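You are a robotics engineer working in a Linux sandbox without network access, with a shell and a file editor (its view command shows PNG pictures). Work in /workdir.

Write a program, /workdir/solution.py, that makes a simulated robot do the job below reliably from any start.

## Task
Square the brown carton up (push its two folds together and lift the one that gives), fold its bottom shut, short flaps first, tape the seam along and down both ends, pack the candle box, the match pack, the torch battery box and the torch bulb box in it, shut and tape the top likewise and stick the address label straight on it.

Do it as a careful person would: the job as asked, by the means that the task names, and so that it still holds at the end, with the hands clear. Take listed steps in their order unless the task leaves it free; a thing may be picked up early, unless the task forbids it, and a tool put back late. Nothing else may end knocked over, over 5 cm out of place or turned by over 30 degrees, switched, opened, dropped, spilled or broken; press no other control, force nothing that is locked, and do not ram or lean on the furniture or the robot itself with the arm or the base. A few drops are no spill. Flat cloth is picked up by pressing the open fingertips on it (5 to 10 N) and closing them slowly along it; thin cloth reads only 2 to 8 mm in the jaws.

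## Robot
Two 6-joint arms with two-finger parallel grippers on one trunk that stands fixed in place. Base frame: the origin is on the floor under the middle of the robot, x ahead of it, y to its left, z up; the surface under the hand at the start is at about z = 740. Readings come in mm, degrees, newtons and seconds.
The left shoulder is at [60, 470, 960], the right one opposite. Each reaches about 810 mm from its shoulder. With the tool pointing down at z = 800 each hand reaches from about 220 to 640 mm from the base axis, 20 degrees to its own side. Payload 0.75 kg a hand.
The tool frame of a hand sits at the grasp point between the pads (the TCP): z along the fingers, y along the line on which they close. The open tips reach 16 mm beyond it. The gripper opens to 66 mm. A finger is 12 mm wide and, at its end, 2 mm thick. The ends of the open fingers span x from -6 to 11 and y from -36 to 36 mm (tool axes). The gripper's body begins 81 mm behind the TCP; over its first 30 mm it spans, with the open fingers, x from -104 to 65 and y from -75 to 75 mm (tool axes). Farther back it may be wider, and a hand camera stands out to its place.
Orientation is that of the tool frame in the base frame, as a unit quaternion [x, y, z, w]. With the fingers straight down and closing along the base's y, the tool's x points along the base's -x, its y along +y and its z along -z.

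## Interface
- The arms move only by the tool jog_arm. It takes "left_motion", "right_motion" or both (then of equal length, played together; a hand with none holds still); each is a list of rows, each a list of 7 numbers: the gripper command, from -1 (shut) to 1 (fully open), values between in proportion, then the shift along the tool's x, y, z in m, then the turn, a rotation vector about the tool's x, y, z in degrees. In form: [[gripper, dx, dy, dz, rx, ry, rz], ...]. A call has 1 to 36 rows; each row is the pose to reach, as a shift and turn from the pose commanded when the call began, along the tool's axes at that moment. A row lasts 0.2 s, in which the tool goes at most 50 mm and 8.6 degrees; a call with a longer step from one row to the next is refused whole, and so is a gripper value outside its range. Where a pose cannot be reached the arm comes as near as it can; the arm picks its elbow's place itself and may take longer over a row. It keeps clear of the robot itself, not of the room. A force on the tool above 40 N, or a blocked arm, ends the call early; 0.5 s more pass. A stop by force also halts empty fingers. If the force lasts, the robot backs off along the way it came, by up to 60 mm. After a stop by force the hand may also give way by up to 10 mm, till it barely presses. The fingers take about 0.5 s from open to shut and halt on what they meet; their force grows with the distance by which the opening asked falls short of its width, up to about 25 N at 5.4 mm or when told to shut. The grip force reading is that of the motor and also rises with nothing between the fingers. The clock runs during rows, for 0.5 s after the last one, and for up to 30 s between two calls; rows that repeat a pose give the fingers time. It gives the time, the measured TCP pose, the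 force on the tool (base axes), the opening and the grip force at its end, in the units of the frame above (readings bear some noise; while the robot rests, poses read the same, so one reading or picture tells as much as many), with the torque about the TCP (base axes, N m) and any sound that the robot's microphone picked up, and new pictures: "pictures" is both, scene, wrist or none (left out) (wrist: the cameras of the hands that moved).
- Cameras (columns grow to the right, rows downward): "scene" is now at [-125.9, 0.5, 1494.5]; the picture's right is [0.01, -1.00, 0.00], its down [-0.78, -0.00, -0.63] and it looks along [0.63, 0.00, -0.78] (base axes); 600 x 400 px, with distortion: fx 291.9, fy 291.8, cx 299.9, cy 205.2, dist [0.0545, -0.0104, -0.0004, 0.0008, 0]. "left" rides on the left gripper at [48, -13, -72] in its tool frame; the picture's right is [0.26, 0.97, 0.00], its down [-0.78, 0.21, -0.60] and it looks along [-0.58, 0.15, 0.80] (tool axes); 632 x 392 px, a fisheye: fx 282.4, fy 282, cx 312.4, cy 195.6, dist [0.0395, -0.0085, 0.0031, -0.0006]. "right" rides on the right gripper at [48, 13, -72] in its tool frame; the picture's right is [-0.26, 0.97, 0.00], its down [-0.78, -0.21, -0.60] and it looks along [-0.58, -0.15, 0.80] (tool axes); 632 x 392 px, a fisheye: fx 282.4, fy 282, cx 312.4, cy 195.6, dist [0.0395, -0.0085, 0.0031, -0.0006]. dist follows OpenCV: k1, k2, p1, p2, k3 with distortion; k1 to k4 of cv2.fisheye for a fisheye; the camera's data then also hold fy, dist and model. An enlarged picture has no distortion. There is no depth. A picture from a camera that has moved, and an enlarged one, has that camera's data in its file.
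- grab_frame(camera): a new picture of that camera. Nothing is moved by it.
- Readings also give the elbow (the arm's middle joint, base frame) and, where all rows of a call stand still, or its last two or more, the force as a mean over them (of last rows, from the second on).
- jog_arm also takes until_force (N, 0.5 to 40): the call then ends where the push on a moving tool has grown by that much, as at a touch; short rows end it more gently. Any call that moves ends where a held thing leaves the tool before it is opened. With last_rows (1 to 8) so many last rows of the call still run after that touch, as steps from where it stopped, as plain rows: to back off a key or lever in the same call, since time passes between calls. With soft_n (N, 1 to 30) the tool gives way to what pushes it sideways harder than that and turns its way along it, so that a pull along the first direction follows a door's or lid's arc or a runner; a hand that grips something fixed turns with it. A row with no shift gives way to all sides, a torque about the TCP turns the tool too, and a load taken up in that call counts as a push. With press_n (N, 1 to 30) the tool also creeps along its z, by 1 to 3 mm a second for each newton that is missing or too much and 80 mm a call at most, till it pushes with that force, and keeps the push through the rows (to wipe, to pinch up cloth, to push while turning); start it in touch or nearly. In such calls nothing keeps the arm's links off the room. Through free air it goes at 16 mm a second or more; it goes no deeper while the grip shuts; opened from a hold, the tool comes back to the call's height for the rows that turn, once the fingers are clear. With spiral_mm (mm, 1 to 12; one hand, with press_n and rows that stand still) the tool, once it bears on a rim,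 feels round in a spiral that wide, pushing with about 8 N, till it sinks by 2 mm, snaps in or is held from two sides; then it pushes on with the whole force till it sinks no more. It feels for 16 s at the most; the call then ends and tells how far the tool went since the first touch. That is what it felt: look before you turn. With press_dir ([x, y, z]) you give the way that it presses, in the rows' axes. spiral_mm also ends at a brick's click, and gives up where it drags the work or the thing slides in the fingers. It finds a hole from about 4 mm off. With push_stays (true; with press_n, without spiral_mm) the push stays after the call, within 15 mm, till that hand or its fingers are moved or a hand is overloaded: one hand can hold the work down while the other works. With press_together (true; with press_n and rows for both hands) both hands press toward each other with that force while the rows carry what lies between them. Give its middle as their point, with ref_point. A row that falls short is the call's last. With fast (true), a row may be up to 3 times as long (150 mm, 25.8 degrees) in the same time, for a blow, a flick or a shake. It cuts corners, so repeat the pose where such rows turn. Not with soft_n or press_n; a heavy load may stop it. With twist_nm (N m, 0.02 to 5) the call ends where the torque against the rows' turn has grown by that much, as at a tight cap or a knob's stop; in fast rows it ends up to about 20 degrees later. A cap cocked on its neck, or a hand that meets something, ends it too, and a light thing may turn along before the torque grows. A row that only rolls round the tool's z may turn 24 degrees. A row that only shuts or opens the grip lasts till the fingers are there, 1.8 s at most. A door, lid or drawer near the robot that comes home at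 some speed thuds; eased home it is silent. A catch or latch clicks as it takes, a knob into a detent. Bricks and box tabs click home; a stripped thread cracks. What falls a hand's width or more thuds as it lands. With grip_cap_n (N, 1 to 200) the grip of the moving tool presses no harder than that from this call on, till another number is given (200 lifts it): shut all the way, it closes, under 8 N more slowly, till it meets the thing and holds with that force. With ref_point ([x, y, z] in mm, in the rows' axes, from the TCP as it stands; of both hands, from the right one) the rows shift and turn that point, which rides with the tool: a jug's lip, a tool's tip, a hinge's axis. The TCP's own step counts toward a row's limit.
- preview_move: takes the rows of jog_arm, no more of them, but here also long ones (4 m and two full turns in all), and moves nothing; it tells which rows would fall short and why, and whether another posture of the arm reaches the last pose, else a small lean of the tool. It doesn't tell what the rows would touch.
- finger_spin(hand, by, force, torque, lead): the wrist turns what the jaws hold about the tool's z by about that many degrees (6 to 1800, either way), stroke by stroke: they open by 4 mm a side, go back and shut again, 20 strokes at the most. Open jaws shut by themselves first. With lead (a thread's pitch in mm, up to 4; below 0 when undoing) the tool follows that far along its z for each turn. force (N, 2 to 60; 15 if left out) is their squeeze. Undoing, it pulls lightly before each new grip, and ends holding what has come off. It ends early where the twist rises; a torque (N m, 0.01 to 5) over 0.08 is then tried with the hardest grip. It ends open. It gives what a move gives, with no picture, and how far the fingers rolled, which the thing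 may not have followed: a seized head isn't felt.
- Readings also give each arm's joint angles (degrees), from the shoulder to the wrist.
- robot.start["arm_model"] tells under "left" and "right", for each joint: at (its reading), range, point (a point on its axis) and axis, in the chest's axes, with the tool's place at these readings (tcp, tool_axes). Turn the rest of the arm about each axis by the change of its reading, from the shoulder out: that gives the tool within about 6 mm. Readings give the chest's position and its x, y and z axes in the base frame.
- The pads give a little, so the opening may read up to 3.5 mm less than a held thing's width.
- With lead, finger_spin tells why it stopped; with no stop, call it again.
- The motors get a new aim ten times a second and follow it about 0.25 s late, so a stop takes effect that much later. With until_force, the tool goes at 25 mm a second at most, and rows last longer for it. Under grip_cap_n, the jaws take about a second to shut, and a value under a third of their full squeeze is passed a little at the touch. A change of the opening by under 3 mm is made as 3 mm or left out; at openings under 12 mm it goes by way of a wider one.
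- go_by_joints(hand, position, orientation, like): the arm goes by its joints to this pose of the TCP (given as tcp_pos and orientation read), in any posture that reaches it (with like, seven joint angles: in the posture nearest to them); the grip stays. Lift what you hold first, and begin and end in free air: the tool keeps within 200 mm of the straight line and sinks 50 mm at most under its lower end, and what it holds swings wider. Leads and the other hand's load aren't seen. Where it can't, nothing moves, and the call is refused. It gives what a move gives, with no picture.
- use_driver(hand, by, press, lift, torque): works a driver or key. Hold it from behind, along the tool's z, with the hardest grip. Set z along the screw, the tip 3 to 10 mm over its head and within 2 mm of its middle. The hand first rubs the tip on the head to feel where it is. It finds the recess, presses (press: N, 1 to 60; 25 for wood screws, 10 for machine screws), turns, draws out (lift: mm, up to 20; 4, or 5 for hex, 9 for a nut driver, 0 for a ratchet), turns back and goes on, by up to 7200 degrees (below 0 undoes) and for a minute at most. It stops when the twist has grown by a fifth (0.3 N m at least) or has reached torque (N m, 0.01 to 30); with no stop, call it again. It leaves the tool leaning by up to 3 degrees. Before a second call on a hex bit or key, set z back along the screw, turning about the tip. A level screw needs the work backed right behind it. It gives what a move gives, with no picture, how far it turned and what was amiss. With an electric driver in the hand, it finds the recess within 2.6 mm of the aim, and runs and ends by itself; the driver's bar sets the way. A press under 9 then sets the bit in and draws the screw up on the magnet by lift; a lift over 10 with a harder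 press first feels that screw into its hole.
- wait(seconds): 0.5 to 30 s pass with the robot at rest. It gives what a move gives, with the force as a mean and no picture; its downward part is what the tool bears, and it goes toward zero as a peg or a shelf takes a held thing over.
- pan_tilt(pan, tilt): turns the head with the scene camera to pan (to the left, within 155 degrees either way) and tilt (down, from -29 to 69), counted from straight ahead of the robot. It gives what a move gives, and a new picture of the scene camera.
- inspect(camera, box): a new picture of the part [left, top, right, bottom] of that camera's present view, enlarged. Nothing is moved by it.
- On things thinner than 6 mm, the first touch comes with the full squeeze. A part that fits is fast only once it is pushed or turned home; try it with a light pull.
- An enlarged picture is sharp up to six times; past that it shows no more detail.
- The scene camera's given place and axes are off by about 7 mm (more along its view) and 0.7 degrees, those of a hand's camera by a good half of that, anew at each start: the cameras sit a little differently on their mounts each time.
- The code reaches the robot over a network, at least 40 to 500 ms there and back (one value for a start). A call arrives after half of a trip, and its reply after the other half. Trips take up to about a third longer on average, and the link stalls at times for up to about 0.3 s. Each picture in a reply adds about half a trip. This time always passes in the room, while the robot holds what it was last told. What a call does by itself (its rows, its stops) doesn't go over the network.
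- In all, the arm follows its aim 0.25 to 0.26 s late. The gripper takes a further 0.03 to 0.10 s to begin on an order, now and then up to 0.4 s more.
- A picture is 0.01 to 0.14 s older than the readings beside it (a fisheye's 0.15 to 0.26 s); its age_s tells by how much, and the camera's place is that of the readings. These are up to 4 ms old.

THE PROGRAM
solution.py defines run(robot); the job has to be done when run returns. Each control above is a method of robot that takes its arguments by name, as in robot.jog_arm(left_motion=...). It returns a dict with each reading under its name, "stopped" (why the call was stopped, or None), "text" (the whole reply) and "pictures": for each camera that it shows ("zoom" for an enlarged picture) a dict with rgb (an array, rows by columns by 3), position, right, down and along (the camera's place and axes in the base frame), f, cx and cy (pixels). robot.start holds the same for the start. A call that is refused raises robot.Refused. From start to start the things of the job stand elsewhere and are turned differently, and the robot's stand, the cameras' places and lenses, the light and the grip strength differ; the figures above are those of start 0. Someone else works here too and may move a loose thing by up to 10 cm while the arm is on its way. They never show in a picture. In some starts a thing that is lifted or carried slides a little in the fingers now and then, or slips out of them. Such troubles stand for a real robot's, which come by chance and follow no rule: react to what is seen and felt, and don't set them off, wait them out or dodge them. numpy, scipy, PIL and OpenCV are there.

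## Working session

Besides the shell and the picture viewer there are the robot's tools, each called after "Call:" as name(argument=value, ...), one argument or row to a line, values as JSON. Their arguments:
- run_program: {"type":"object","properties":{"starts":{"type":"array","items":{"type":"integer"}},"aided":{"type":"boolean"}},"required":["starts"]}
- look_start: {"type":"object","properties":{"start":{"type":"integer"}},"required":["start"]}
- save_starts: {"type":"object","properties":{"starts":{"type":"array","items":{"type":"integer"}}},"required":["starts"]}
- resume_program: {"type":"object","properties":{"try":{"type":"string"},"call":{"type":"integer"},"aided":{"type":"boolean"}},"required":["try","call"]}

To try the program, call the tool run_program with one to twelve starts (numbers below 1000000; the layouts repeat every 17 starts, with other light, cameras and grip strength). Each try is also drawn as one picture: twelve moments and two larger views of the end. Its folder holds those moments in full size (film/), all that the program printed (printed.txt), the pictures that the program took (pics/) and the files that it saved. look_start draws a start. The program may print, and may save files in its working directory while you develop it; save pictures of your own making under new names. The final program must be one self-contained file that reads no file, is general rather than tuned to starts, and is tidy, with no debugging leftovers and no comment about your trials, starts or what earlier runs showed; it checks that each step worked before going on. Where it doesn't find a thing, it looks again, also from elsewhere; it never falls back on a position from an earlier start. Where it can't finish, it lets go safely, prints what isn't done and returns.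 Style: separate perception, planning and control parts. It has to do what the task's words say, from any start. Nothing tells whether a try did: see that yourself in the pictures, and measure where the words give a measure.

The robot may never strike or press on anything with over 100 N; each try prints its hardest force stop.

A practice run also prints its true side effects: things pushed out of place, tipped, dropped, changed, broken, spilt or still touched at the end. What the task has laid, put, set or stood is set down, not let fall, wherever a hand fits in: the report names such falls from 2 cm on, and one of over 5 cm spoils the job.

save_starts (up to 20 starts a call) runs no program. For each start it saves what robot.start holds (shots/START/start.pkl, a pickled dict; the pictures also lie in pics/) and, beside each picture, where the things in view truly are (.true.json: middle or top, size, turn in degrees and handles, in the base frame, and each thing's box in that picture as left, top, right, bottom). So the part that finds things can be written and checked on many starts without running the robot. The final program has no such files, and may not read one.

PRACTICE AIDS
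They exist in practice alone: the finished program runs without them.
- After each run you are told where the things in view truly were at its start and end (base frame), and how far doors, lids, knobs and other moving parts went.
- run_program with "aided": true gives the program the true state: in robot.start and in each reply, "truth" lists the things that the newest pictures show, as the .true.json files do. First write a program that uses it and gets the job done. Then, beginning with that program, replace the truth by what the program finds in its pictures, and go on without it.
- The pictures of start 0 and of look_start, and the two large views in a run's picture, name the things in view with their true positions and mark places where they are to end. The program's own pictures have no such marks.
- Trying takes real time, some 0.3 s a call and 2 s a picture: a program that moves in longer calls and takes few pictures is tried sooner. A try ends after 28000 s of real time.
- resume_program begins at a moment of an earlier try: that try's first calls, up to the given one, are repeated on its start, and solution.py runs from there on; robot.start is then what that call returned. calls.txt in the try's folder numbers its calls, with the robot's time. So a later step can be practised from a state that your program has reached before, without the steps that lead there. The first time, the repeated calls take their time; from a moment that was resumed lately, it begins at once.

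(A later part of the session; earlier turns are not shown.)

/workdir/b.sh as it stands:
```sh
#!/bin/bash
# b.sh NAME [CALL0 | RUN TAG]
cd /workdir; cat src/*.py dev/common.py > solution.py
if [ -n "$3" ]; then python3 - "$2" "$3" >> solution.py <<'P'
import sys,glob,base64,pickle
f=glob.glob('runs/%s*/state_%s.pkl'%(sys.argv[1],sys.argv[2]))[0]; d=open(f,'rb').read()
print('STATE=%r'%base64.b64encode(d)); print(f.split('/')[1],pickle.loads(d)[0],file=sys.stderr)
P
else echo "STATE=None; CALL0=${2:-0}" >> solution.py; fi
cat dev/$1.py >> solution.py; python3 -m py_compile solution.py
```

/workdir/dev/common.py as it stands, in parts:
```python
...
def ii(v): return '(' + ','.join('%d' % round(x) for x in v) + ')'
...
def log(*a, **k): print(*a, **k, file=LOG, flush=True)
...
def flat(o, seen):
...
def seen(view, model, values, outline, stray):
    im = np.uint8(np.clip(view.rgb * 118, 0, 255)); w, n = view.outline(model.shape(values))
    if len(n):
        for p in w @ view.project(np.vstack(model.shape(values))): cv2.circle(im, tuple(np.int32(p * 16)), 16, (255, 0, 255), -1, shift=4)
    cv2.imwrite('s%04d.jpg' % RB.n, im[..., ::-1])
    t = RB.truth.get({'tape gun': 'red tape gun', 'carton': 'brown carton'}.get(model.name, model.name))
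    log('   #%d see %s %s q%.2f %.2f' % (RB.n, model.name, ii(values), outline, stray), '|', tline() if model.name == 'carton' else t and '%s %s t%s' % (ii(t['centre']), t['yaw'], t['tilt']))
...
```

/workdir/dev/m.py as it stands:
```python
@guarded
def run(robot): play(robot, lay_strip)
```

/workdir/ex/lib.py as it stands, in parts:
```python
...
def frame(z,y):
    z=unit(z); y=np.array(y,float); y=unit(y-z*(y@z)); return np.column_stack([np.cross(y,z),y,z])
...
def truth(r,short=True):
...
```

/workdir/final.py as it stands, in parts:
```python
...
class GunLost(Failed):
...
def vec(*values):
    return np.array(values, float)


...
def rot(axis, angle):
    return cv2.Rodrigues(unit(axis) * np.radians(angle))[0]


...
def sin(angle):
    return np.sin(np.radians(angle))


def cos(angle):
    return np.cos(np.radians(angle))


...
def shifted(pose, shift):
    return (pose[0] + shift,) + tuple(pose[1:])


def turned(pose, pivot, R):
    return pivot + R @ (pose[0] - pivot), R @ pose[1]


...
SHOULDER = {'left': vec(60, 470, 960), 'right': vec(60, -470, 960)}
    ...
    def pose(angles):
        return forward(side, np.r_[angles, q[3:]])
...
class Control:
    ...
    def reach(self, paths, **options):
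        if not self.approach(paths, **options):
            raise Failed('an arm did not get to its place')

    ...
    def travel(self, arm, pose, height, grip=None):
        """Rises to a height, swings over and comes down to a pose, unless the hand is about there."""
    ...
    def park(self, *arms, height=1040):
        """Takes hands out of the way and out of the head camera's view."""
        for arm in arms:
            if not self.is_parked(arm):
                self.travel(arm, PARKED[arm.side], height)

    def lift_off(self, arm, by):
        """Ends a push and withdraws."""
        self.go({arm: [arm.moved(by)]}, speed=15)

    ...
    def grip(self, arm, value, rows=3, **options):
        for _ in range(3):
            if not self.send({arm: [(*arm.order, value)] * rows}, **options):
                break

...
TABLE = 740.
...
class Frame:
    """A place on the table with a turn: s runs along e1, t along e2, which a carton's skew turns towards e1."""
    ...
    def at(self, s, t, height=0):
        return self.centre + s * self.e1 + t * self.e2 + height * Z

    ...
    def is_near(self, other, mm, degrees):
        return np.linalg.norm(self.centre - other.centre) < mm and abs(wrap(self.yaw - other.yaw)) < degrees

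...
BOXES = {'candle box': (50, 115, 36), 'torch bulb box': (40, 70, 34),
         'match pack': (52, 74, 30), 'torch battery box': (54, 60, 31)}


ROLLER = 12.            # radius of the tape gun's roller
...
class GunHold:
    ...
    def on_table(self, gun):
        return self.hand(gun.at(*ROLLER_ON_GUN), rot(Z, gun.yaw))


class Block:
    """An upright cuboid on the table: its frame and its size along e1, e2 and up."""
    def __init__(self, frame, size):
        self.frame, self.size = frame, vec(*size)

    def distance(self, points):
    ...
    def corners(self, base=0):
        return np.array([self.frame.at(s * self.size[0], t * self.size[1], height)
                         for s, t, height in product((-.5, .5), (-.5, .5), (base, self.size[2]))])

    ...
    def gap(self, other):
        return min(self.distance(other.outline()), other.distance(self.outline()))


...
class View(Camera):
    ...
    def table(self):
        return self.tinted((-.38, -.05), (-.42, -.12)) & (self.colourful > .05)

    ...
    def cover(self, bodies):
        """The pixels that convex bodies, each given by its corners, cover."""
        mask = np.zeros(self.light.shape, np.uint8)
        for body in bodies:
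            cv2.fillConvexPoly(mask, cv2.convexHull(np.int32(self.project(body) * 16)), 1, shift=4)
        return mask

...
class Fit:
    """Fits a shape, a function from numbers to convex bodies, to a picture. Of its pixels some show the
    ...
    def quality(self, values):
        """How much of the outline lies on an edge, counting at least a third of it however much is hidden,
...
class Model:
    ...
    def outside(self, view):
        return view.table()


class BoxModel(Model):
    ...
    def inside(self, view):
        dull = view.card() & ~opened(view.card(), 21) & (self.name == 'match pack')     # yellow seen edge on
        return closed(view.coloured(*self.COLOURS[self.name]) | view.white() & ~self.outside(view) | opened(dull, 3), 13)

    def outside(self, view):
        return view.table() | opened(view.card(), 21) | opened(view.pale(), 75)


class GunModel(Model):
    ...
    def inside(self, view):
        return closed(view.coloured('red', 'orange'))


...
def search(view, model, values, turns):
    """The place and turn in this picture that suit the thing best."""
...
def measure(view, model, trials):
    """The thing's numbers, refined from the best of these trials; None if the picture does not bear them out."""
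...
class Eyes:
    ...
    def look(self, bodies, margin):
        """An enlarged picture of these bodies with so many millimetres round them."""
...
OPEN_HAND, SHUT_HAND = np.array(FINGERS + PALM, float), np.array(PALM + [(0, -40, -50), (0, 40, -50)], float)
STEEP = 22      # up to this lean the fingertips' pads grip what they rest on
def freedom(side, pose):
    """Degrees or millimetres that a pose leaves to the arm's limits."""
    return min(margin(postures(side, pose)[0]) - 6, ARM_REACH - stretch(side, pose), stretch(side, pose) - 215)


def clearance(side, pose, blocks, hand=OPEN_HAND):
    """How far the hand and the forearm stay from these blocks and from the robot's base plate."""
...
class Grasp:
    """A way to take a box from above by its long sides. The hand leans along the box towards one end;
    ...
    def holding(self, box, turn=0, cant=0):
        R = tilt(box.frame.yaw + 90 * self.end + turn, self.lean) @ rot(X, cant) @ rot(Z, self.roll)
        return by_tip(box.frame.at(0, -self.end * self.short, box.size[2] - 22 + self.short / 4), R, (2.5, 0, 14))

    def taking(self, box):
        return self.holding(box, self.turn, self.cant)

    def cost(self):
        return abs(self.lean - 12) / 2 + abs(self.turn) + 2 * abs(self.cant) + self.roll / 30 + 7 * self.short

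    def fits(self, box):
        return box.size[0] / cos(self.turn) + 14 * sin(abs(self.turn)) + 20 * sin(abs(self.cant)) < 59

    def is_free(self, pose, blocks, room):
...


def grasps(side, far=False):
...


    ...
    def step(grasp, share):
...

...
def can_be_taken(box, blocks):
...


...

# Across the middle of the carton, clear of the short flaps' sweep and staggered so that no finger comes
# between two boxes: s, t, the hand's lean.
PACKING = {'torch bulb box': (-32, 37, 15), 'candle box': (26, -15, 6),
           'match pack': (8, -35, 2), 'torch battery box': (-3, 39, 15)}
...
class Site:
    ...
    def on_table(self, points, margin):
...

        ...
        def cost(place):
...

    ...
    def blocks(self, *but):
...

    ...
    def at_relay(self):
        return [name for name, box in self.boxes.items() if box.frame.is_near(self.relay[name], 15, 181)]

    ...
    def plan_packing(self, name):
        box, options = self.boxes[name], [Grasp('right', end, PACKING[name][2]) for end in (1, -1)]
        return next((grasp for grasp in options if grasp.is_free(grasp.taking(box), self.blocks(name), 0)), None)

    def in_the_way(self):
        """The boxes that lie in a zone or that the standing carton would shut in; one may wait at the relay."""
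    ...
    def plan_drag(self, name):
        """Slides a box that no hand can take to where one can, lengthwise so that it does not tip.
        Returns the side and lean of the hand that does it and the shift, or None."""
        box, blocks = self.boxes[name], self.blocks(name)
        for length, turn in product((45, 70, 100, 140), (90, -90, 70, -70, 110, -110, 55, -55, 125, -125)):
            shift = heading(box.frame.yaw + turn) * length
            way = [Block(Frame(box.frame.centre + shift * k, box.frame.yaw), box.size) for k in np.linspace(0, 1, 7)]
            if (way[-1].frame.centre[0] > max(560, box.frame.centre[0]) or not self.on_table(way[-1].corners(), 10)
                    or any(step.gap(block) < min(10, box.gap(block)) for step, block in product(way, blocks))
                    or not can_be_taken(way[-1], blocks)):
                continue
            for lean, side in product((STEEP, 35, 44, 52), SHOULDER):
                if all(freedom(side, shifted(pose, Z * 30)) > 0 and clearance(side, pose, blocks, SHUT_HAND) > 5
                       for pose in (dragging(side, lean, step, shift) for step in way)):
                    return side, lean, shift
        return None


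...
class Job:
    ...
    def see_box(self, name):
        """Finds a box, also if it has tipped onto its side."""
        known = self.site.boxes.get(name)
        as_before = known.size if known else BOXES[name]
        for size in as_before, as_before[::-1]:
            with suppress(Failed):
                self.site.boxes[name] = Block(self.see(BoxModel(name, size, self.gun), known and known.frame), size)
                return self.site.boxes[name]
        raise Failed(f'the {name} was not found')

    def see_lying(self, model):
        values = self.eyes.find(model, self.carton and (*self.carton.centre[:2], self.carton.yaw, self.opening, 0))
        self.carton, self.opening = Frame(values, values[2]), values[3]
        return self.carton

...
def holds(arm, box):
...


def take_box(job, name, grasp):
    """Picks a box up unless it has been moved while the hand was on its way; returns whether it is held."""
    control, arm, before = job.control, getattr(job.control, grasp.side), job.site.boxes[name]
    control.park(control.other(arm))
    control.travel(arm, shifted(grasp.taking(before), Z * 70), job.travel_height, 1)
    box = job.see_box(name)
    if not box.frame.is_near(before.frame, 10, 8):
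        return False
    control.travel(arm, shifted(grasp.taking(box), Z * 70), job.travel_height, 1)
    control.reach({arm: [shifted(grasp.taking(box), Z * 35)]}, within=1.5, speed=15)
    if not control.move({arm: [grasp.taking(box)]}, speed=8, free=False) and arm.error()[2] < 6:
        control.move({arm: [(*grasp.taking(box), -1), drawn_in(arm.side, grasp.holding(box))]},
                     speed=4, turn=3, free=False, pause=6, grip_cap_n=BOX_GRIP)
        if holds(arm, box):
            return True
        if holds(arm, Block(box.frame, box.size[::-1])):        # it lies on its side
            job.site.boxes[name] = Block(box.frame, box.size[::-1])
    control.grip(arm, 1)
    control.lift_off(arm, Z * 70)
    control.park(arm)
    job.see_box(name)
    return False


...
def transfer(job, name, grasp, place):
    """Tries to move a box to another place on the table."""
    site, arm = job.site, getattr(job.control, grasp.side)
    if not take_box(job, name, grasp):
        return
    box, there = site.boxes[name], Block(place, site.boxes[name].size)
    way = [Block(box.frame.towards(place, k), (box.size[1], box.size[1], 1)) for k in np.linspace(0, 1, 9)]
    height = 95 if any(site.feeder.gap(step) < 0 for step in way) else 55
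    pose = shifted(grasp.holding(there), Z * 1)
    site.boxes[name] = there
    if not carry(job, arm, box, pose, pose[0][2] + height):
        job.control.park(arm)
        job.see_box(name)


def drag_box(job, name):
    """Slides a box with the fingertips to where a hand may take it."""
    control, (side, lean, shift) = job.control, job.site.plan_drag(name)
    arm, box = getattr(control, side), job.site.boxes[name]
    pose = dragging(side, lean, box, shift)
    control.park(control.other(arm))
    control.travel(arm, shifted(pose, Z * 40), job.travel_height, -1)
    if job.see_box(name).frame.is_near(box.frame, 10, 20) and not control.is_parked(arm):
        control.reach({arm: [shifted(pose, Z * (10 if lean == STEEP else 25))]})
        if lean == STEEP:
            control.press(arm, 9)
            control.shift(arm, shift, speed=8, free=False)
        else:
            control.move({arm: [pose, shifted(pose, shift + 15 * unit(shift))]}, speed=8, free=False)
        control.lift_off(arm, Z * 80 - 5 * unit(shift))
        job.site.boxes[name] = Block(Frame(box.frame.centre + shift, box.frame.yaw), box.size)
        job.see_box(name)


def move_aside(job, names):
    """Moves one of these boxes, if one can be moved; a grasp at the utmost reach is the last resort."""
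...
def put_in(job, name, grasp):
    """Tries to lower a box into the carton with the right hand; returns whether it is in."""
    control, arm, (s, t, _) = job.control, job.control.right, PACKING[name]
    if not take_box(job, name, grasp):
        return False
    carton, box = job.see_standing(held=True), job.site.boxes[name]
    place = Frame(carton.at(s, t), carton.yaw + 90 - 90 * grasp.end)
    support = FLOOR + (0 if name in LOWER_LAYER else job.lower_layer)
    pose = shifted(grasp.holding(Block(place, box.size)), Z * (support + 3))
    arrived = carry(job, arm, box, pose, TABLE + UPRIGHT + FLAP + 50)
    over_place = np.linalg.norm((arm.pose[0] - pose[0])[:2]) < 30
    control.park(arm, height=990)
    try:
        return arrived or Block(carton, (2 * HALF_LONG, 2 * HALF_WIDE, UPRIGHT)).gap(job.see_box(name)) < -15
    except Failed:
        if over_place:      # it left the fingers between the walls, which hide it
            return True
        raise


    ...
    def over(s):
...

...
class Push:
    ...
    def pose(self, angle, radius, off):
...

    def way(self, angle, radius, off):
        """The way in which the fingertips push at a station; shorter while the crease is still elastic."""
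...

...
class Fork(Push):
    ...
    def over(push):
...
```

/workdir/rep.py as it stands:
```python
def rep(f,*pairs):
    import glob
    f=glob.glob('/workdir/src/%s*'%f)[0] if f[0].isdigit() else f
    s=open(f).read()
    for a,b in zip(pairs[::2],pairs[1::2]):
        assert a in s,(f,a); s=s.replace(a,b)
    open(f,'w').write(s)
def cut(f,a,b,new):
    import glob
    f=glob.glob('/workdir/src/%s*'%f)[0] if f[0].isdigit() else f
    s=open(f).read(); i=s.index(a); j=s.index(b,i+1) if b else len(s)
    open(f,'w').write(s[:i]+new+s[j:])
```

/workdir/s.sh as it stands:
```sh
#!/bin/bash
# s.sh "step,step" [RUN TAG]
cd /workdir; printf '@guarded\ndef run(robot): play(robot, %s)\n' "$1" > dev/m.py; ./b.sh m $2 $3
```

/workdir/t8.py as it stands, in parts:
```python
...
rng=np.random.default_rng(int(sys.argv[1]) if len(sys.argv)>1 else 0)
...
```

```bash
cd /workdir && cat > /tmp/e.py <<'E'
from rep import *
rep('30',"""         'match pack': (52, 74, 30), 'torch battery box': (54, 60, 31)}

""","""         'match pack': (52, 74, 30), 'torch battery box': (54, 60, 31)}
FLAT, ON_SIDE, ON_END = [0, 1, 2], [2, 1, 0], [0, 2, 1]     # the order that a box's sizes take as it lies or stands
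""",
"""        self.frame, self.size = frame, vec(*size)
""","""        self.frame, self.size, self.on_end = frame, vec(*size), size[2] > size[1]
""")
rep('38',"""    def fits(self, box):
        return box.size[0] / cos(self.turn) + 14 * sin(abs(self.turn)) + 20 * sin(abs(self.cant)) < 59
""","""    def fits(self, box):
        return not box.on_end and box.size[0] / cos(self.turn) + 14 * sin(abs(self.turn)) + 20 * sin(abs(self.cant)) < 59
""",
"""# Across the middle of the carton, clear""","""def dragged(box, shift):
    \"\"\"A box after the fingers have gone this way; one that stood on its end lies flat.\"\"\"
    if box.on_end:
        shift = np.sign(shift @ box.frame.e2) * box.size[1:].mean() * box.frame.e2
    return Block(Frame(box.frame.centre + shift, box.frame.yaw), box.size[ON_END] if box.on_end else box.size)


# Across the middle of the carton, clear""",
"""        box, options = self.boxes[name], [Grasp('right', end, PACKING[name][2]) for end in (1, -1)]
        return next((grasp for grasp in options if grasp.is_free(grasp.taking(box), self.blocks(name), 0)), None)
""","""        box, options = self.boxes[name], [Grasp('right', end, PACKING[name][2]) for end in (1, -1)]
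        return next((grasp for grasp in options
                     if grasp.fits(box) and grasp.is_free(grasp.taking(box), self.blocks(name), 0)), None)
""",
"""        \"\"\"Slides a box that no hand can take to where one can, lengthwise so that it does not tip.
        Returns the side and lean of the hand that does it and the shift, or None.\"\"\"""","""        \"\"\"Slides a box that no hand can take to where one can, lengthwise so that it does not tip, or lays
        an upended one flat. Returns the side and lean of the hand that does it and the shift, or None.\"\"\"""",
"""            if (way[-1].frame.centre[0] > max(560, box.frame.centre[0]) or not self.on_table(way[-1].corners(), 10)
                    or any(step.gap(block) < min(10, box.gap(block)) for step, block in product(way, blocks))
                    or not can_be_taken(way[-1], blocks)):
                continue
            for lean, side in product((STEEP, 35, 44, 52), SHOULDER):
""","""            end = dragged(box, shift)
            if (end.frame.centre[0] > max(560, box.frame.centre[0]) or not self.on_table(end.corners(), 10)
                    or any(step.gap(block) < min(10, box.gap(block)) for step, block in product(way + [end], blocks))
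                    or not (box.on_end or can_be_taken(end, blocks))):
                continue
            for lean, side in product((STEEP + box.on_end, 35, 44, 52), SHOULDER):
""",
"""        return [name for name, box in self.boxes.items() if box.frame.is_near(self.relay[name], 15, 181)]""",
"""        return [name for name, box in self.boxes.items() if box.frame.is_near(self.relay[name], 15, 181) and not box.on_end]""")
rep('39',"""        \"\"\"Finds a box, also if it has tipped onto its side.\"\"\"
        known = self.site.boxes.get(name)
        as_before = known.size if known else BOXES[name]
        for size in as_before, as_before[::-1]:
""","""        \"\"\"Finds a box, also if it has tipped over.\"\"\"
        known, sizes = self.site.boxes.get(name), vec(*BOXES[name])[[FLAT, ON_SIDE, ON_END]]
        for size in sorted(sizes, key=lambda size: not known or any(size != known.size)):
""",
"""    def see_lying(self, model):""","""    def see_knocked_box(self, name):
        \"\"\"Finds a box that may have tumbled. It stands on its end if that suits its outline clearly better.\"\"\"
        box = self.see_box(name)
        view, values = self.eyes.look([box.corners()], 45), vec(*box.frame.centre[:2], box.frame.yaw)
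        lying, upended = (BoxModel(name, size, self.gun) for size in (box.size, vec(*BOXES[name])[ON_END]))
        upended.least_outline = Fit(view, lying.shape, lying.inside(view), lying.outside(view)).quality(values)[0] + .12
        values = measure(view, upended, search(view, upended, values, range(-90, 90, 10))[:3]); log('knocked', name, box.size, upended.least_outline, values)
        if values is not None:
            self.site.boxes[name] = Block(Frame(values, values[2]), upended.size)
        return self.site.boxes[name]

    def has_left(self, box):
        \"\"\"Whether the table shows where a box was just seen.\"\"\"
        view = self.eyes.look([box.corners()], 45); log('left', '%.2f' % view.table()[view.cover([box.corners()]) > 0].mean())
        return view.table()[view.cover([box.corners()]) > 0].mean() > .2

    def see_lying(self, model):""",
"""    control.travel(arm, shifted(grasp.taking(before), Z * 70), job.travel_height, 1)
    box = job.see_box(name)
    if not box.frame.is_near(before.frame, 10, 8):
        return False
    control.travel(arm, shifted(grasp.taking(box), Z * 70), job.travel_height, 1)
    control.reach({arm: [shifted(grasp.taking(box), Z * 35)]}, within=1.5, speed=15)
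""","""    for _ in range(2):
        control.travel(arm, shifted(grasp.taking(before), Z * 70), job.travel_height, 1)
        box = job.see_box(name)
        if box.on_end or not box.frame.is_near(before.frame, 10, 8):
            return False
        control.travel(arm, shifted(grasp.taking(box), Z * 70), job.travel_height, 1)
        control.reach({arm: [shifted(grasp.taking(box), Z * 35)]}, within=1.5, speed=15)
        if not job.has_left(box):
            break
""",
"""        if holds(arm, Block(box.frame, box.size[::-1])):        # it lies on its side
            job.site.boxes[name] = Block(box.frame, box.size[::-1])
    control.grip(arm, 1)
    control.lift_off(arm, Z * 70)
    control.park(arm)
    job.see_box(name)
""","""        if holds(arm, Block(box.frame, box.size[ON_SIDE])):
            job.site.boxes[name] = Block(box.frame, box.size[ON_SIDE])
    control.grip(arm, 1)
    control.lift_off(arm, Z * 70)
    control.park(arm)
    job.see_knocked_box(name)
""",
"""        job.control.park(arm)
        job.see_box(name)
""","""        job.control.park(arm)
        job.see_knocked_box(name)
""",
"""        job.site.boxes[name] = Block(Frame(box.frame.centre + shift, box.frame.yaw), box.size)
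        job.see_box(name)
""","""        job.site.boxes[name] = dragged(box, shift)
        control.park(arm)
        job.see_knocked_box(name)
""",
""".gap(job.see_box(name)) < -15""",""".gap(job.see_knocked_box(name)) < -15""")
E
PYTHONPATH=. python3 /tmp/e.py; grep -n "Block(" src/*.py | grep -v "^src/3[89]" | cut -c1-170; sed -n 1,137p dev/common.py | cut -c1-220; ls dev; cat t8.sh
```

```text
src/30_things.py:98:BASE_PLATE = Block(Frame((-135, 0), 0), (600, 1600, 93))
src/34_models.py:36:        return [Block(Frame(values, values[2]), self.size).corners()]
src/34_models.py:39:        gun = view.cover([Block(self.gun, (340, 160, 65)).corners()])
src/34_models.py:98:        return [Block(Frame(values, values[2]), (*LABEL[:2], self.height)).corners(self.height - .1)]
src/34_models.py:149:        bodies = [Block(frame, (2 * HALF_LONG, 2 * HALF_WIDE, self.height)).corners(base)]
src/40_square.py:36:    job.site.zones['fold'] = Block(Frame(job.carton.at(-200, 10), job.carton.yaw), (150, 85, 200))
src/50_gun.py:55:    way = plan_gun_slide(job.gun, gun_place(job), [Block(job.carton, (240, 170, job.height + 20))]); log('gun way', len(way))
src/55_label.py:29:        room = min(clearance('left', pose, [Block(carton, (240, 170, UPRIGHT + 5))]) for pose in taking)

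# ---- development aids
import pickle, base64
np.set_printoptions(precision=1, suppress=True, linewidth=200)
def ii(v): return '(' + ','.join('%d' % round(x) for x in v) + ')'
class Counted:
    def __init__(s, robot, n): s.r = robot; s.n = n; s.start = robot.start; s.Refused = robot.Refused; s.truth = {}; s.scene = None; s.note(robot.start); s.truth0 = s.truth
    def note(s, r):
        s.reply = r
        if r.get('truth'): s.truth = {t['name'].replace('brown carton ', ''): t for t in r['truth']}
    def __getattr__(s, name):
        def f(**k):
            r = getattr(s.r, name)(**k); s.note(r)
            s.n += 1
            if r.get('stopped') or 'short by' in r['text']: log('  !#%d' % s.n, str(r.get('stopped'))[:110], [l[:140] for l in r['text'].split('\n') if 'short by' in l])
            if r.get('sound'): log('  SOUND #%d' % s.n, r['sound'])
            if 'pan_tilt' == name: s.scene = r['pictures']['scene']
            return r
        return f
LOG = open('log.txt', 'w')
def log(*a, **k): print(*a, **k, file=LOG, flush=True)
def begin(robot, make):
    global RB
    if STATE is None:
        RB = Counted(robot, CALL0); return make(RB)
    n, job = pickle.loads(base64.b64decode(STATE)); RB = Counted(robot, n)
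    Job.taped = Job.labelled = Control.restoring = False; Job.gun_aside = np.zeros(3); Job.length = TUBE
    return restore(job)
def restore(d):
    if isinstance(d, tuple) and len(d) == 3 and d[0] == 'OBJ':
        if d[2] is None: return MADE[d[1][1]]
        o = object.__new__(globals()[d[1][0]]); MADE[d[1][1]] = o; o.__dict__.update({k: restore(v) for k, v in d[2].items()}); return o
    if isinstance(d, str) and d == 'ROBOT': return RB
    if isinstance(d, dict): return {k: restore(v) for k, v in d.items()}
    if isinstance(d, list): return [restore(v) for v in d]
    return d
MADE = {}
def flat(o, seen):
    if isinstance(o, Counted): return 'ROBOT'
    if isinstance(o, np.ndarray) and o.size > 5000: return None
    if isinstance(o, tuple) and o and isinstance(o[0], View): o = list(o)
    if type(o).__name__ in globals() and hasattr(o, '__dict__') and not callable(o):
        key = (type(o).__name__, id(o))
        if key in seen: return ('OBJ', key, None)
        seen.add(key); return ('OBJ', key, {k: flat(v, seen) for k, v in o.__dict__.items()})
    if isinstance(o, dict): return {k: flat(v, seen) for k, v in o.items()}
    if isinstance(o, list): return [flat(v, seen) for v in o]
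    return o
def mark(tag, job):
    pickle.dump((RB.n, flat(job, set())), open('state_%s.pkl' % tag, 'wb')); log('== %s @%d' % (tag, RB.n))
def tline():
    o = []
    for n, t in sorted(RB.truth.items()):
        if 'moves' in t:
            if t['now'] != 0: o.append('%s=%d' % (''.join(x[0] for x in n.split()), t['now']))
        elif n == 'brown carton' or 'gun' in n: o.append('%s %s y%d t%s' % (n.split()[-1], ii(t['centre']), t.get('yaw'), t.get('tilt')))
    return '; '.join(o)
def peek(p, half=55, tag=''):
    if RB.scene is None: RB.scene = RB.grab_frame(camera='scene')['pictures']['scene']
    c = RB.scene; d = np.array(p, float) - c['position']
    u = c['cx'] + c['f'] * (d @ c['right']) / (d @ c['along']); v = c['cy'] + c['f'] * (d @ c['down']) / (d @ c['along'])
    u = min(max(u, half * 1.5), 600 - half * 1.5); v = min(max(v, half), 400 - half)
    RB.inspect(camera='scene', box=[int(x) for x in (u - half * 1.5, v - half, u + half * 1.5, v + half)]); log('   [%s]' % tag, tline())
def arms(tag, *a):
    log('#%d %s' % (RB.n, tag), ' | '.join('%s p%s e%s F%s w%.1f' % (x.side[0], ii(x.pose[0]), ii(x.error()), ii(x.force), x.width) for x in a))
def guarded(f):
    def run(robot):
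        try: f(robot)
        except Exception:
            if 'THE_JOB' in globals() and THE_JOB.carton: peek(THE_JOB.carton.at(0, 0, 90), 75, 'end')
            import traceback, sys; e = sys.exc_info(); log('FAIL', repr(e[1])[:200], '<', ' < '.join('%s:%d' % (f.name, f.lineno) for f in traceback.extract_tb(e[2])[::-1][:5]))
    return run
def side_look(c, target, at, az):
    d = unit(target - at); lean = 90 + np.degrees(np.arcsin(d[2])) - 17
    R = tilt(azimuth(d) + az, lean); return at - R @ vec(48, -13, -72), R
def wpeek(side, p, half=50):
    a = getattr(CTL, side); R = a.pose[1]; sg = 1 if side == 'left' else -1
    o = a.pose[0] + R @ vec(48, -13 * sg, -72); r = R @ vec(.26 * sg, .97, 0); dn = R @ vec(-.78, .21 * sg, -.6); al = R @ vec(-.58, .15 * sg, .8)
    d = unit(p - o); th = np.arccos(d @ al); k = 282 * th / np.sin(th); u = 312 + k * (d @ r); v = 196 + k * (d @ dn)
    u = min(max(u, half * 1.5), 632 - half * 1.5); v = min(max(v, half), 392 - half)
    RB.inspect(camera=side, box=[int(x) for x in (u - half * 1.5, v - half, u + half * 1.5, v + half)])
def tcarton():
    t = RB.truth['brown carton']; return t
def tframe():
    RB.grab_frame(camera='scene'); t = RB.truth['brown carton']; i = RB.truth.get('inside')
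    return Frame(vec(*t['centre']) + 82 * heading(t['yaw'] + 90), t['yaw'])
def tnow():
    RB.grab_frame(camera='scene'); t = RB.truth['brown carton']; i = RB.truth.get('inside', {}); return '%s y%d t%d in %s' % (ii(t['centre']), t['yaw'], t['tilt'], ii(i.get('top', [0])))
SEEN = [0]
def seen(view, model, values, outline, stray):
    im = np.uint8(np.clip(view.rgb * 118, 0, 255)); w, n = view.outline(model.shape(values))
    if len(n):
        for p in w @ view.project(np.vstack(model.shape(values))): cv2.circle(im, tuple(np.int32(p * 16)), 16, (255, 0, 255), -1, shift=4)
    cv2.imwrite('s%04d.jpg' % RB.n, im[..., ::-1])
    t = RB.truth.get({'tape gun': 'red tape gun', 'carton': 'brown carton'}.get(model.name, model.name))
    log('   #%d see %s %s q%.2f %.2f' % (RB.n, model.name, ii(values), outline, stray), '|', tline() if model.name == 'carton' else t and '%s %s t%s' % (ii(t['centre']), t['yaw'], t['tilt']))
def peek(p, half=55, tag=''):
    v = JOB().eyes.look([np.array([p])], half * 2.9); cv2.imwrite('s%04d.jpg' % RB.n, np.uint8(np.clip(v.rgb * 118, 0, 255))[..., ::-1]); log('   #%d [%s]' % (RB.n, tag), tline())
def JOB(): return THE_JOB
def play(robot, *steps):
    global THE_JOB
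    THE_JOB = job = begin(robot, lambda r: Job(Control(r)))
    if STATE is None: mark('surveyed', job); log('work', job.site.work.centre, job.site.table.min(0), job.site.table.max(0))
    for step in steps:
        attempt(job, step, 1 if step.__name__ in ('tape_seam', 'turn_over', 'lay_label') else 3); mark(step.__name__ + ('2' if not job.site.boxes and step.__name__ in ('fold_short_flaps', 'close_long_flaps', 'tape_seam')

def tnow():
    RB.grab_frame(camera='scene'); return ' '.join(x for x in tline().split('; ') if not x.startswith(('gun', 'bw', 'rw')) and x.split('=')[-1] not in ('0', '1', '-1'))

def resync(job):
    for a in (job.control.left, job.control.right): job.control.settle(a); a.trim *= 0

def leaflet(job):
    peek(job.label.at(0, 0, 60), 30); peek(vec(660,-230,830),60); peek(vec(660,-330,790),30)

def tlabel(job):
    t = RB.truth.get('address label'); log('   label', t and (ii(job.carton.local(vec(*t['centre']))), round(wrap(t['yaw'] - job.carton.yaw + 90, 180), 1), t['tilt'], t.get('foot_top_z')), RB.truth.get('label feeder', {}

def oops():
    import traceback, sys; e = sys.exc_info(); log('OOPS #%d' % RB.n, str(e[1]).replace('the force on the tool passed its limit', 'force')[:110], '<', ' < '.join('%s:%d' % (f.name, f.lineno) for f in traceback.extract_tb
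    if THE_JOB.carton: peek(THE_JOB.carton.at(0, 0, 90), 75, 'oops')

def shot(view, pts):
    im = np.uint8(np.clip(view.rgb * 118, 0, 255))
    for p in view.project(np.array(pts)): cv2.circle(im, tuple(np.int32(p)), 3, (255, 0, 255), -1)
    cv2.imwrite('s%04d.jpg' % RB.n, im[..., ::-1])
def play(robot, *steps):
    global THE_JOB
    THE_JOB = job = begin(robot, lambda r: Job(Control(r)))
    if STATE is None: mark('surveyed', job); log('work', job.site.work.centre, job.site.table.min(0), job.site.table.max(0))
    for step in steps:
        attempt(job, step); mark(step.__name__ + ('2' if job.length != TUBE and step.__name__ in ('fold_short_flaps', 'shut_and_tape', 'stand_up') else ''), job)
    log('ALL DONE')

PEEK = peek
def peek(p, half=55, tag=''):
    if tag in ('oops', 'end'): PEEK(p, half, tag)
a1.py
a2.py
a3.py
c1.py
common.py
d1.py
e1.py
f1.py
g1.py
g2.py
g3.py
g4.py
m.py
m2.py
m3.py
cd /workdir; (for s in 1 2 3; do python3 t8.py $s $@; done > /tmp/a.txt & for s in 4 5 6; do python3 t8.py $s $@; done > /tmp/b.txt; wait); cat /tmp/a.txt /tmp/b.txt | grep -E "STUCK|NORIGHT|ENDLESS" | sort -n | cut -c1-220
```

```bash
cd /workdir && cat >> dev/common.py <<'E'

def upend_one(job, name):
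    c, site = job.control, job.site; box = site.boxes[name]; blocks = site.blocks(name); rng = np.random.default_rng(RB.n)
    def options():
        for g in grasps('left'):
            if g.cost() < 35 and g.fits(box) and g.is_free(g.taking(box), blocks, 8):
                for k in range(150):
                    f = Frame((rng.uniform(290, 480), rng.uniform(110, 350)), rng.uniform(-180, 180)); b = Block(f, box.size)
                    if not site.on_table(b.corners(), 35) or min(b.gap(o) for o in blocks) < 25: continue
                    for sg in (1, -1):
                        p = shifted(turned(g.holding(b), f.at(0, -sg * box.size[1] / 2), rot(f.e1, sg * 80)), Z * 7 + sg * (box.size[1] + box.size[2]) / 2 * f.e2)
                        if min(freedom('left', shifted(p, Z * u)) for u in (0, 80)) > 5 and clearance('left', p, blocks) > 10 and (p[0] + OPEN_HAND @ p[1].T)[:, 2].min() > TABLE + 10: yield g, p, f
    o = next(options(), None)
    if not o: return log('NO UPEND', name)
    g, p, f = o; arm = c.left
    if not take_box(job, name, g): return
    c.travel(arm, shifted(p, Z * 40), 920); c.reach({arm: [p]}, speed=10); c.grip(arm, 1, 5); c.lift_off(arm, arm.pose[1][:, 2] * -45 + Z * 5); c.lift_off(arm, Z * 80); c.park(arm)
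    site.boxes[name] = Block(f, box.size); n = RB.n
    b = job.see_knocked_box(name); log('UPENDED', name, 'true z', RB.truth[name]['centre'][2], 'seen', b.size, ii(b.frame.centre - RB.truth[name]['centre']), 'calls', RB.n - n)
    for _ in range(3):
        if not site.boxes[name].on_end: break
        move_aside(job, [name]); b = site.boxes[name]; log('TOPPLED', name, 'true z', RB.truth[name]['centre'][2], 'seen', b.size, ii(b.frame.centre - RB.truth[name]['centre']))
def upend(job):
    for name in list(BOXES)[::-1]: upend_one(job, name)
E
./s.sh "upend"; (./t8.sh 2>&1 | tail -8)
```

```text
(no output)
```

Call:
run_program(
  starts=[92,88,90,94],
  aided=true,
)

```text
start 92: the program ran to its end; ended at 158 s after 98 calls; force stops 0; side effects: none; picture: runs/133_start92/film.png
truly, at the start (base frame, mm): brown carton middle [330.0, -265.0, 742.0], turned -90.0 degrees; candle box middle [289.0, 45.0, 758.0], turned -2.0 degrees; brown carton inside top [285.0, -265.0, 823.0], turned -90.0 degrees; match pack middle [525.0, -58.0, 755.0], turned 92.0 degrees; torch battery box middle [397.0, 58.0, 755.0], turned -83.0 degrees; torch bulb box middle [463.0, 220.0, 757.0], turned -5.0 degrees; address label middle [541.0, 89.0, 815.0], turned -95.0 degrees; brown carton back top flap middle [420.0, -426.0, 751.0], turned to 0.0 degrees (shut 90.0, open 0.0); brown carton back wall middle [328.0, -425.0, 751.0], turned to 178.0 degrees (shut 90.0, open 0.0); brown carton front top flap middle [421.0, -266.0, 742.0], turned to 0.0 degrees (shut 90.0, open 0.0); label feeder middle [566.0, 87.0, 777.0], turned -95.0 degrees; brown carton left top flap middle [417.0, -231.0, 748.0], turned to 0.0 degrees (shut 90.0, open 0.0); brown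 carton left wall middle [330.0, -230.0, 748.0], turned to 2.0 degrees (shut 90.0, open 0.0); brown carton back bottom flap middle [237.0, -425.0, 751.0], turned to 0.0 degrees (shut 90.0, open 0.0); brown carton front bottom flap middle [238.0, -265.0, 742.0], turned to 0.0 degrees (shut 90.0, open 0.0); brown carton left bottom flap middle [243.0, -230.0, 748.0], turned to 0.0 degrees (shut 90.0, open 0.0)
truly, at the end (base frame, mm): brown carton middle [330.0, -265.0, 742.0], turned -90.0 degrees; candle box middle [327.0, 2.0, 758.0], turned -3.0 degrees; brown carton inside top [285.0, -265.0, 823.0], turned -90.0 degrees; match pack middle [525.0, -58.0, 755.0], turned 92.0 degrees; torch battery box middle [388.0, 215.0, 770.0], turned 3.0 degrees; torch bulb box middle [463.0, 220.0, 757.0], turned -5.0 degrees; address label middle [541.0, 89.0, 815.0], turned -95.0 degrees; brown carton left bottom flap middle [243.0, -230.0, 748.0], turned to 0.0 degrees (shut 90.0, open 0.0); brown carton left wall middle [330.0, -230.0, 748.0], turned to 2.0 degrees (shut 90.0, open 0.0); label feeder middle [566.0, 87.0, 777.0], turned -95.0 degrees; brown carton back wall middle [328.0, -425.0, 751.0], turned to 178.0 degrees (shut 90.0, open 0.0); brown carton back top flap middle [420.0, -426.0, 751.0], turned to 0.0 degrees (shut 90.0, open 0.0); brown carton left top flap middle [417.0, -231.0, 748.0], turned to 0.0 degrees (shut 90.0, open 0.0); red tape gun middle [442.0, -627.0, 769.0], turned -6.0 degrees; brown carton back bottom flap middle [237.0, -425.0, 751.0], turned to 0.0 degrees (shut 90.0, open 0.0); brown carton front bottom flap middle [238.0, -265.0, 742.0], turned to 0.0 degrees (shut 90.0, open 0.0)
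truly, parts that move: brown carton back top flap turns from 90 (shut) to 0 (open) degrees: 0 at the start, 0 to 0 on the way, 0 at the end; brown carton back wall turns from 90 (shut) to 0 (open) degrees: 178 at the start, 178 to 178 on the way, 178 at the end; brown carton front top flap turns from 90 (shut) to 0 (open) degrees: 0 at the start, 0 to 0 on the way, 0 at the end; brown carton left top flap turns from 90 (shut) to 0 (open) degrees: 0 at the start, 0 to 0 on the way, 0 at the end; brown carton left wall turns from 90 (shut) to 0 (open) degrees: 2 at the start, 2 to 2 on the way, 2 at the end; brown carton back bottom flap turns from 90 (shut) to 0 (open) degrees: 0 at the start, 0 to 0 on the way, 0 at the end; brown carton front bottom flap turns from 90 (shut) to 0 (open) degrees: 0 at the start, 0 to 0 on the way, 0 at the end; brown carton left bottom flap turns from 90 (shut) to 0 (open) degrees: 0 at the start, 0 to 0 on the way, 0 at the end

start 88: the program ran to its end; ended at 250 s after 190 calls; force stops 0; side effects: none; picture: runs/133_start88/film.png
truly, at the start (base frame, mm): brown carton middle [440.0, -270.0, 742.0], turned -90.0 degrees; candle box middle [497.0, -68.0, 758.0], turned -76.0 degrees; brown carton inside top [395.0, -270.0, 823.0], turned -90.0 degrees; match pack middle [437.0, 113.0, 755.0], turned 179.0 degrees; torch battery box middle [341.0, 155.0, 755.0], turned 71.0 degrees; torch bulb box middle [322.0, -9.0, 757.0], turned -62.0 degrees; address label middle [535.0, 50.0, 815.0], turned -90.0 degrees; brown carton back wall middle [440.0, -430.0, 751.0], turned to 178.0 degrees (shut 90.0, open 0.0); brown carton back bottom flap middle [349.0, -430.0, 751.0], turned to 0.0 degrees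 (shut 90.0, open 0.0); brown carton back top flap middle [531.0, -430.0, 751.0], turned to 0.0 degrees (shut 90.0, open 0.0); label feeder middle [561.0, 50.0, 777.0], turned -90.0 degrees; brown carton left wall middle [440.0, -235.0, 748.0], turned to 2.0 degrees (shut 90.0, open 0.0); brown carton front bottom flap middle [349.0, -270.0, 742.0], turned to 0.0 degrees (shut 90.0, open 0.0); brown carton front top flap middle [531.0, -270.0, 742.0], turned to 0.0 degrees (shut 90.0, open 0.0); brown carton left bottom flap middle [353.0, -235.0, 748.0], turned to 0.0 degrees (shut 90.0, open 0.0); brown carton left top flap middle [527.0, -235.0, 748.0], turned to 0.0 degrees (shut 90.0, open 0.0)
truly, at the end (base frame, mm): brown carton middle [440.0, -270.0, 742.0], turned -90.0 degrees; candle box middle [497.0, -68.0, 758.0], turned -76.0 degrees; brown carton inside top [395.0, -270.0, 823.0], turned -90.0 degrees; match pack middle [437.0, 113.0, 755.0], turned 179.0 degrees; torch battery box middle [297.0, 113.0, 770.0], turned -31.0 degrees; torch bulb box middle [434.0, 247.0, 775.0], turned -7.0 degrees; address label middle [535.0, 50.0, 815.0], turned -90.0 degrees; brown carton back bottom flap middle [349.0, -430.0, 751.0], turned to 0.0 degrees (shut 90.0, open 0.0); brown carton back wall middle [440.0, -430.0, 751.0], turned to 178.0 degrees (shut 90.0, open 0.0); red tape gun middle [454.0, -663.0, 769.0], turned 5.0 degrees; brown carton back top flap middle [531.0, -430.0, 751.0], turned to 0.0 degrees (shut 90.0, open 0.0); brown carton front bottom flap middle [349.0, -270.0, 742.0], turned to 0.0 degrees (shut 90.0, open 0.0); brown carton left bottom flap middle [353.0, -235.0, 748.0], turned to 0.0 degrees (shut 90.0, open 0.0); brown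 carton left wall middle [440.0, -235.0, 748.0], turned to 2.0 degrees (shut 90.0, open 0.0); brown carton front top flap middle [531.0, -270.0, 742.0], turned to 0.0 degrees (shut 90.0, open 0.0); brown carton left top flap middle [527.0, -235.0, 748.0], turned to 0.0 degrees (shut 90.0, open 0.0)
truly, parts that move: brown carton back wall turns from 90 (shut) to 0 (open) degrees: 178 at the start, 178 to 178 on the way, 178 at the end; brown carton back bottom flap turns from 90 (shut) to 0 (open) degrees: 0 at the start, 0 to 0 on the way, 0 at the end; brown carton back top flap turns from 90 (shut) to 0 (open) degrees: 0 at the start, 0 to 0 on the way, 0 at the end; brown carton left wall turns from 90 (shut) to 0 (open) degrees: 2 at the start, 2 to 2 on the way, 2 at the end; brown carton front bottom flap turns from 90 (shut) to 0 (open) degrees: 0 at the start, 0 to 0 on the way, 0 at the end; brown carton front top flap turns from 90 (shut) to 0 (open) degrees: 0 at the start, 0 to 0 on the way, 0 at the end; brown carton left bottom flap turns from 90 (shut) to 0 (open) degrees: 0 at the start, 0 to 0 on the way, 0 at the end; brown carton left top flap turns from 90 (shut) to 0 (open) degrees: 0 at the start, 0 to 0 on the way, 0 at the end
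Trying the step upend again because the torch bulb box cannot be moved out of the way.

start 90: the program ran to its end; ended at 253 s after 201 calls; force stops 0; side effects: none; picture: runs/133_start90/film.png
truly, at the start (base frame, mm): candle box middle [348.0, -15.0, 758.0], turned 25.0 degrees; brown carton inside top [422.0, -233.0, 823.0], turned -89.0 degrees; match pack middle [288.0, 164.0, 755.0], turned -177.0 degrees; torch battery box middle [387.0, 97.0, 755.0], turned 178.0 degrees; torch bulb box middle [458.0, -49.0, 757.0], turned -45.0 degrees; address label middle [506.0, 84.0, 815.0], turned -74.0 degrees; brown carton left bottom flap middle [379.0, -199.0, 748.0], turned to 0.0 degrees (shut 90.0, open 0.0); brown carton front bottom flap middle [375.0, -234.0, 742.0], turned to 0.0 degrees (shut 90.0, open 0.0); brown carton left wall middle [466.0, -198.0, 748.0], turned to 2.0 degrees (shut 90.0, open 0.0); label feeder middle [531.0, 91.0, 777.0], turned -74.0 degrees; brown carton back bottom flap middle [377.0, -394.0, 751.0], turned to 0.0 degrees (shut 90.0, open 0.0); brown carton left top flap middle [554.0, -197.0, 748.0], turned to 0.0 degrees (shut 90.0, open 0.0); brown carton front top flap middle [558.0, -232.0, 742.0], turned to 0.0 degrees (shut 90.0, open 0.0); brown carton back wall middle [469.0, -393.0, 751.0], turned to 178.0 degrees (shut 90.0, open 0.0)
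truly, at the end (base frame, mm): candle box middle [501.0, 286.0, 758.0], turned 141.0 degrees; brown carton inside top [422.0, -233.0, 823.0], turned -89.0 degrees; match pack middle [316.0, 89.0, 755.0], turned -42.0 degrees; torch battery box middle [386.0, 296.0, 770.0], turned -174.0 degrees; torch bulb box middle [458.0, -49.0, 757.0], turned -45.0 degrees; address label middle [506.0, 84.0, 815.0], turned -74.0 degrees; red tape gun middle [425.0, -583.0, 769.0], turned 20.0 degrees; brown carton back bottom flap middle [377.0, -394.0, 751.0], turned to 0.0 degrees (shut 90.0, open 0.0); brown carton back wall middle [469.0, -393.0, 751.0], turned to 178.0 degrees (shut 90.0, open 0.0); brown carton back top flap middle [560.0, -392.0, 751.0], turned to 0.0 degrees (shut 90.0, open 0.0); brown carton front bottom flap middle [375.0, -234.0, 742.0], turned to 0.0 degrees (shut 90.0, open 0.0); brown carton left bottom flap middle [379.0, -199.0, 748.0], turned to 0.0 degrees (shut 90.0, open 0.0); label feeder middle [531.0, 91.0, 777.0], turned -74.0 degrees
truly, parts that move: brown carton left bottom flap turns from 90 (shut) to 0 (open) degrees: 0 at the start, 0 to 0 on the way, 0 at the end; brown carton front bottom flap turns from 90 (shut) to 0 (open) degrees: 0 at the start, 0 to 0 on the way, 0 at the end; brown carton left wall turns from 90 (shut) to 0 (open) degrees: 2 at the start, 2 to 2 on the way, 2 at the end; brown carton back bottom flap turns from 90 (shut) to 0 (open) degrees: 0 at the start, 0 to 0 on the way, 0 at the end; brown carton left top flap turns from 90 (shut) to 0 (open) degrees: 0 at the start, 0 to 0 on the way, 0 at the end; brown carton front top flap turns from 90 (shut) to 0 (open) degrees: 0 at the start, 0 to 0 on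 the way, 0 at the end; brown carton back wall turns from 90 (shut) to 0 (open) degrees: 178 at the start, 178 to 178 on the way, 178 at the end; brown carton back top flap turns from 90 (shut) to 0 (open) degrees: 0 at the start, 0 to 0 on the way, 0 at the end

start 94: the program ran to its end; ended at 404 s after 294 calls; force stops 0; side effects: none; picture: runs/133_start94/film.png
truly, at the start (base frame, mm): brown carton middle [440.0, -270.0, 742.0], turned -90.0 degrees; candle box middle [365.0, -85.0, 758.0], turned -88.0 degrees; brown carton inside top [395.0, -270.0, 823.0], turned -90.0 degrees; match pack middle [333.0, 119.0, 755.0], turned 178.0 degrees; torch battery box middle [444.0, 150.0, 755.0], turned 180.0 degrees; torch bulb box middle [498.0, -119.0, 757.0], turned 83.0 degrees; address label middle [535.0, 50.0, 815.0], turned -90.0 degrees; brown carton back wall middle [440.0, -430.0, 751.0], turned to 178.0 degrees (shut 90.0, open 0.0); brown carton back top flap middle [531.0, -430.0, 751.0], turned to 0.0 degrees (shut 90.0, open 0.0); brown carton back bottom flap middle [349.0, -430.0, 751.0], turned to 0.0 degrees (shut 90.0, open 0.0); brown carton front top flap middle [531.0, -270.0, 742.0], turned to 0.0 degrees (shut 90.0, open 0.0); brown carton left wall middle [440.0, -235.0, 748.0], turned to 2.0 degrees (shut 90.0, open 0.0); brown carton front bottom flap middle [349.0, -270.0, 742.0], turned to 0.0 degrees (shut 90.0, open 0.0); brown carton left top flap middle [527.0, -235.0, 748.0], turned to 0.0 degrees (shut 90.0, open 0.0); brown carton left bottom flap middle [353.0, -235.0, 748.0], turned to 0.0 degrees (shut 90.0, open 0.0); red tape gun middle [454.0, -663.0, 769.0], turned 5.0 degrees
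truly, at the end (base frame, mm): brown carton middle [440.0, -270.0, 742.0], turned -90.0 degrees; candle box middle [374.0, 116.0, 797.0], turned 50.0 degrees; brown carton inside top [395.0, -270.0, 823.0], turned -90.0 degrees; match pack middle [466.0, 206.0, 755.0], turned 63.0 degrees; torch battery box middle [327.0, 228.0, 770.0], turned -13.0 degrees; torch bulb box middle [498.0, -119.0, 757.0], turned 83.0 degrees; address label middle [535.0, 50.0, 815.0], turned -90.0 degrees; brown carton back bottom flap middle [349.0, -430.0, 751.0], turned to 0.0 degrees (shut 90.0, open 0.0); brown carton back wall middle [440.0, -430.0, 751.0], turned to 178.0 degrees (shut 90.0, open 0.0); red tape gun middle [454.0, -663.0, 769.0], turned 5.0 degrees; brown carton back top flap middle [531.0, -430.0, 751.0], turned to 0.0 degrees (shut 90.0, open 0.0); brown carton front bottom flap middle [349.0, -270.0, 742.0], turned to 0.0 degrees (shut 90.0, open 0.0); brown carton left bottom flap middle [353.0, -235.0, 748.0], turned to 0.0 degrees (shut 90.0, open 0.0); brown carton left wall middle [440.0, -235.0, 748.0], turned to 2.0 degrees (shut 90.0, open 0.0); brown carton front top flap middle [531.0, -270.0, 742.0], turned to 0.0 degrees (shut 90.0, open 0.0)
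truly, parts that move: brown carton back wall turns from 90 (shut) to 0 (open) degrees: 178 at the start, 178 to 178 on the way, 178 at the end; brown carton back top flap turns from 90 (shut) to 0 (open) degrees: 0 at the start, 0 to 0 on the way, 0 at the end; brown carton back bottom flap turns from 90 (shut) to 0 (open) degrees: 0 at the start, 0 to 0 on the way, 0 at the end; brown carton front top flap turns from 90 (shut) to 0 (open) degrees: 0 at the start, 0 to 0 on the way, 0 at the end; brown carton left wall turns from 90 (shut) to 0 (open) degrees: 2 at the start, 2 to 2 on the way, 2 at the end; brown carton front bottom flap turns from 90 (shut) to 0 (open) degrees: 0 at the start, 0 to 0 on the way, 0 at the end; brown carton left top flap turns from 90 (shut) to 0 (open) degrees: 0 at the start, 0 to 0 on the way, 0 at the end; brown carton left bottom flap turns from 90 (shut) to 0 (open) degrees: 0 at the start, 0 to 0 on the way, 0 at the end
Trying the step upend again because a move was cut short: stopped in row 6 (left hand): the held thing left the tool; the commanded pose is now the measured one.
Trying the step upend again because the candle box cannot be moved out of the way.
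```

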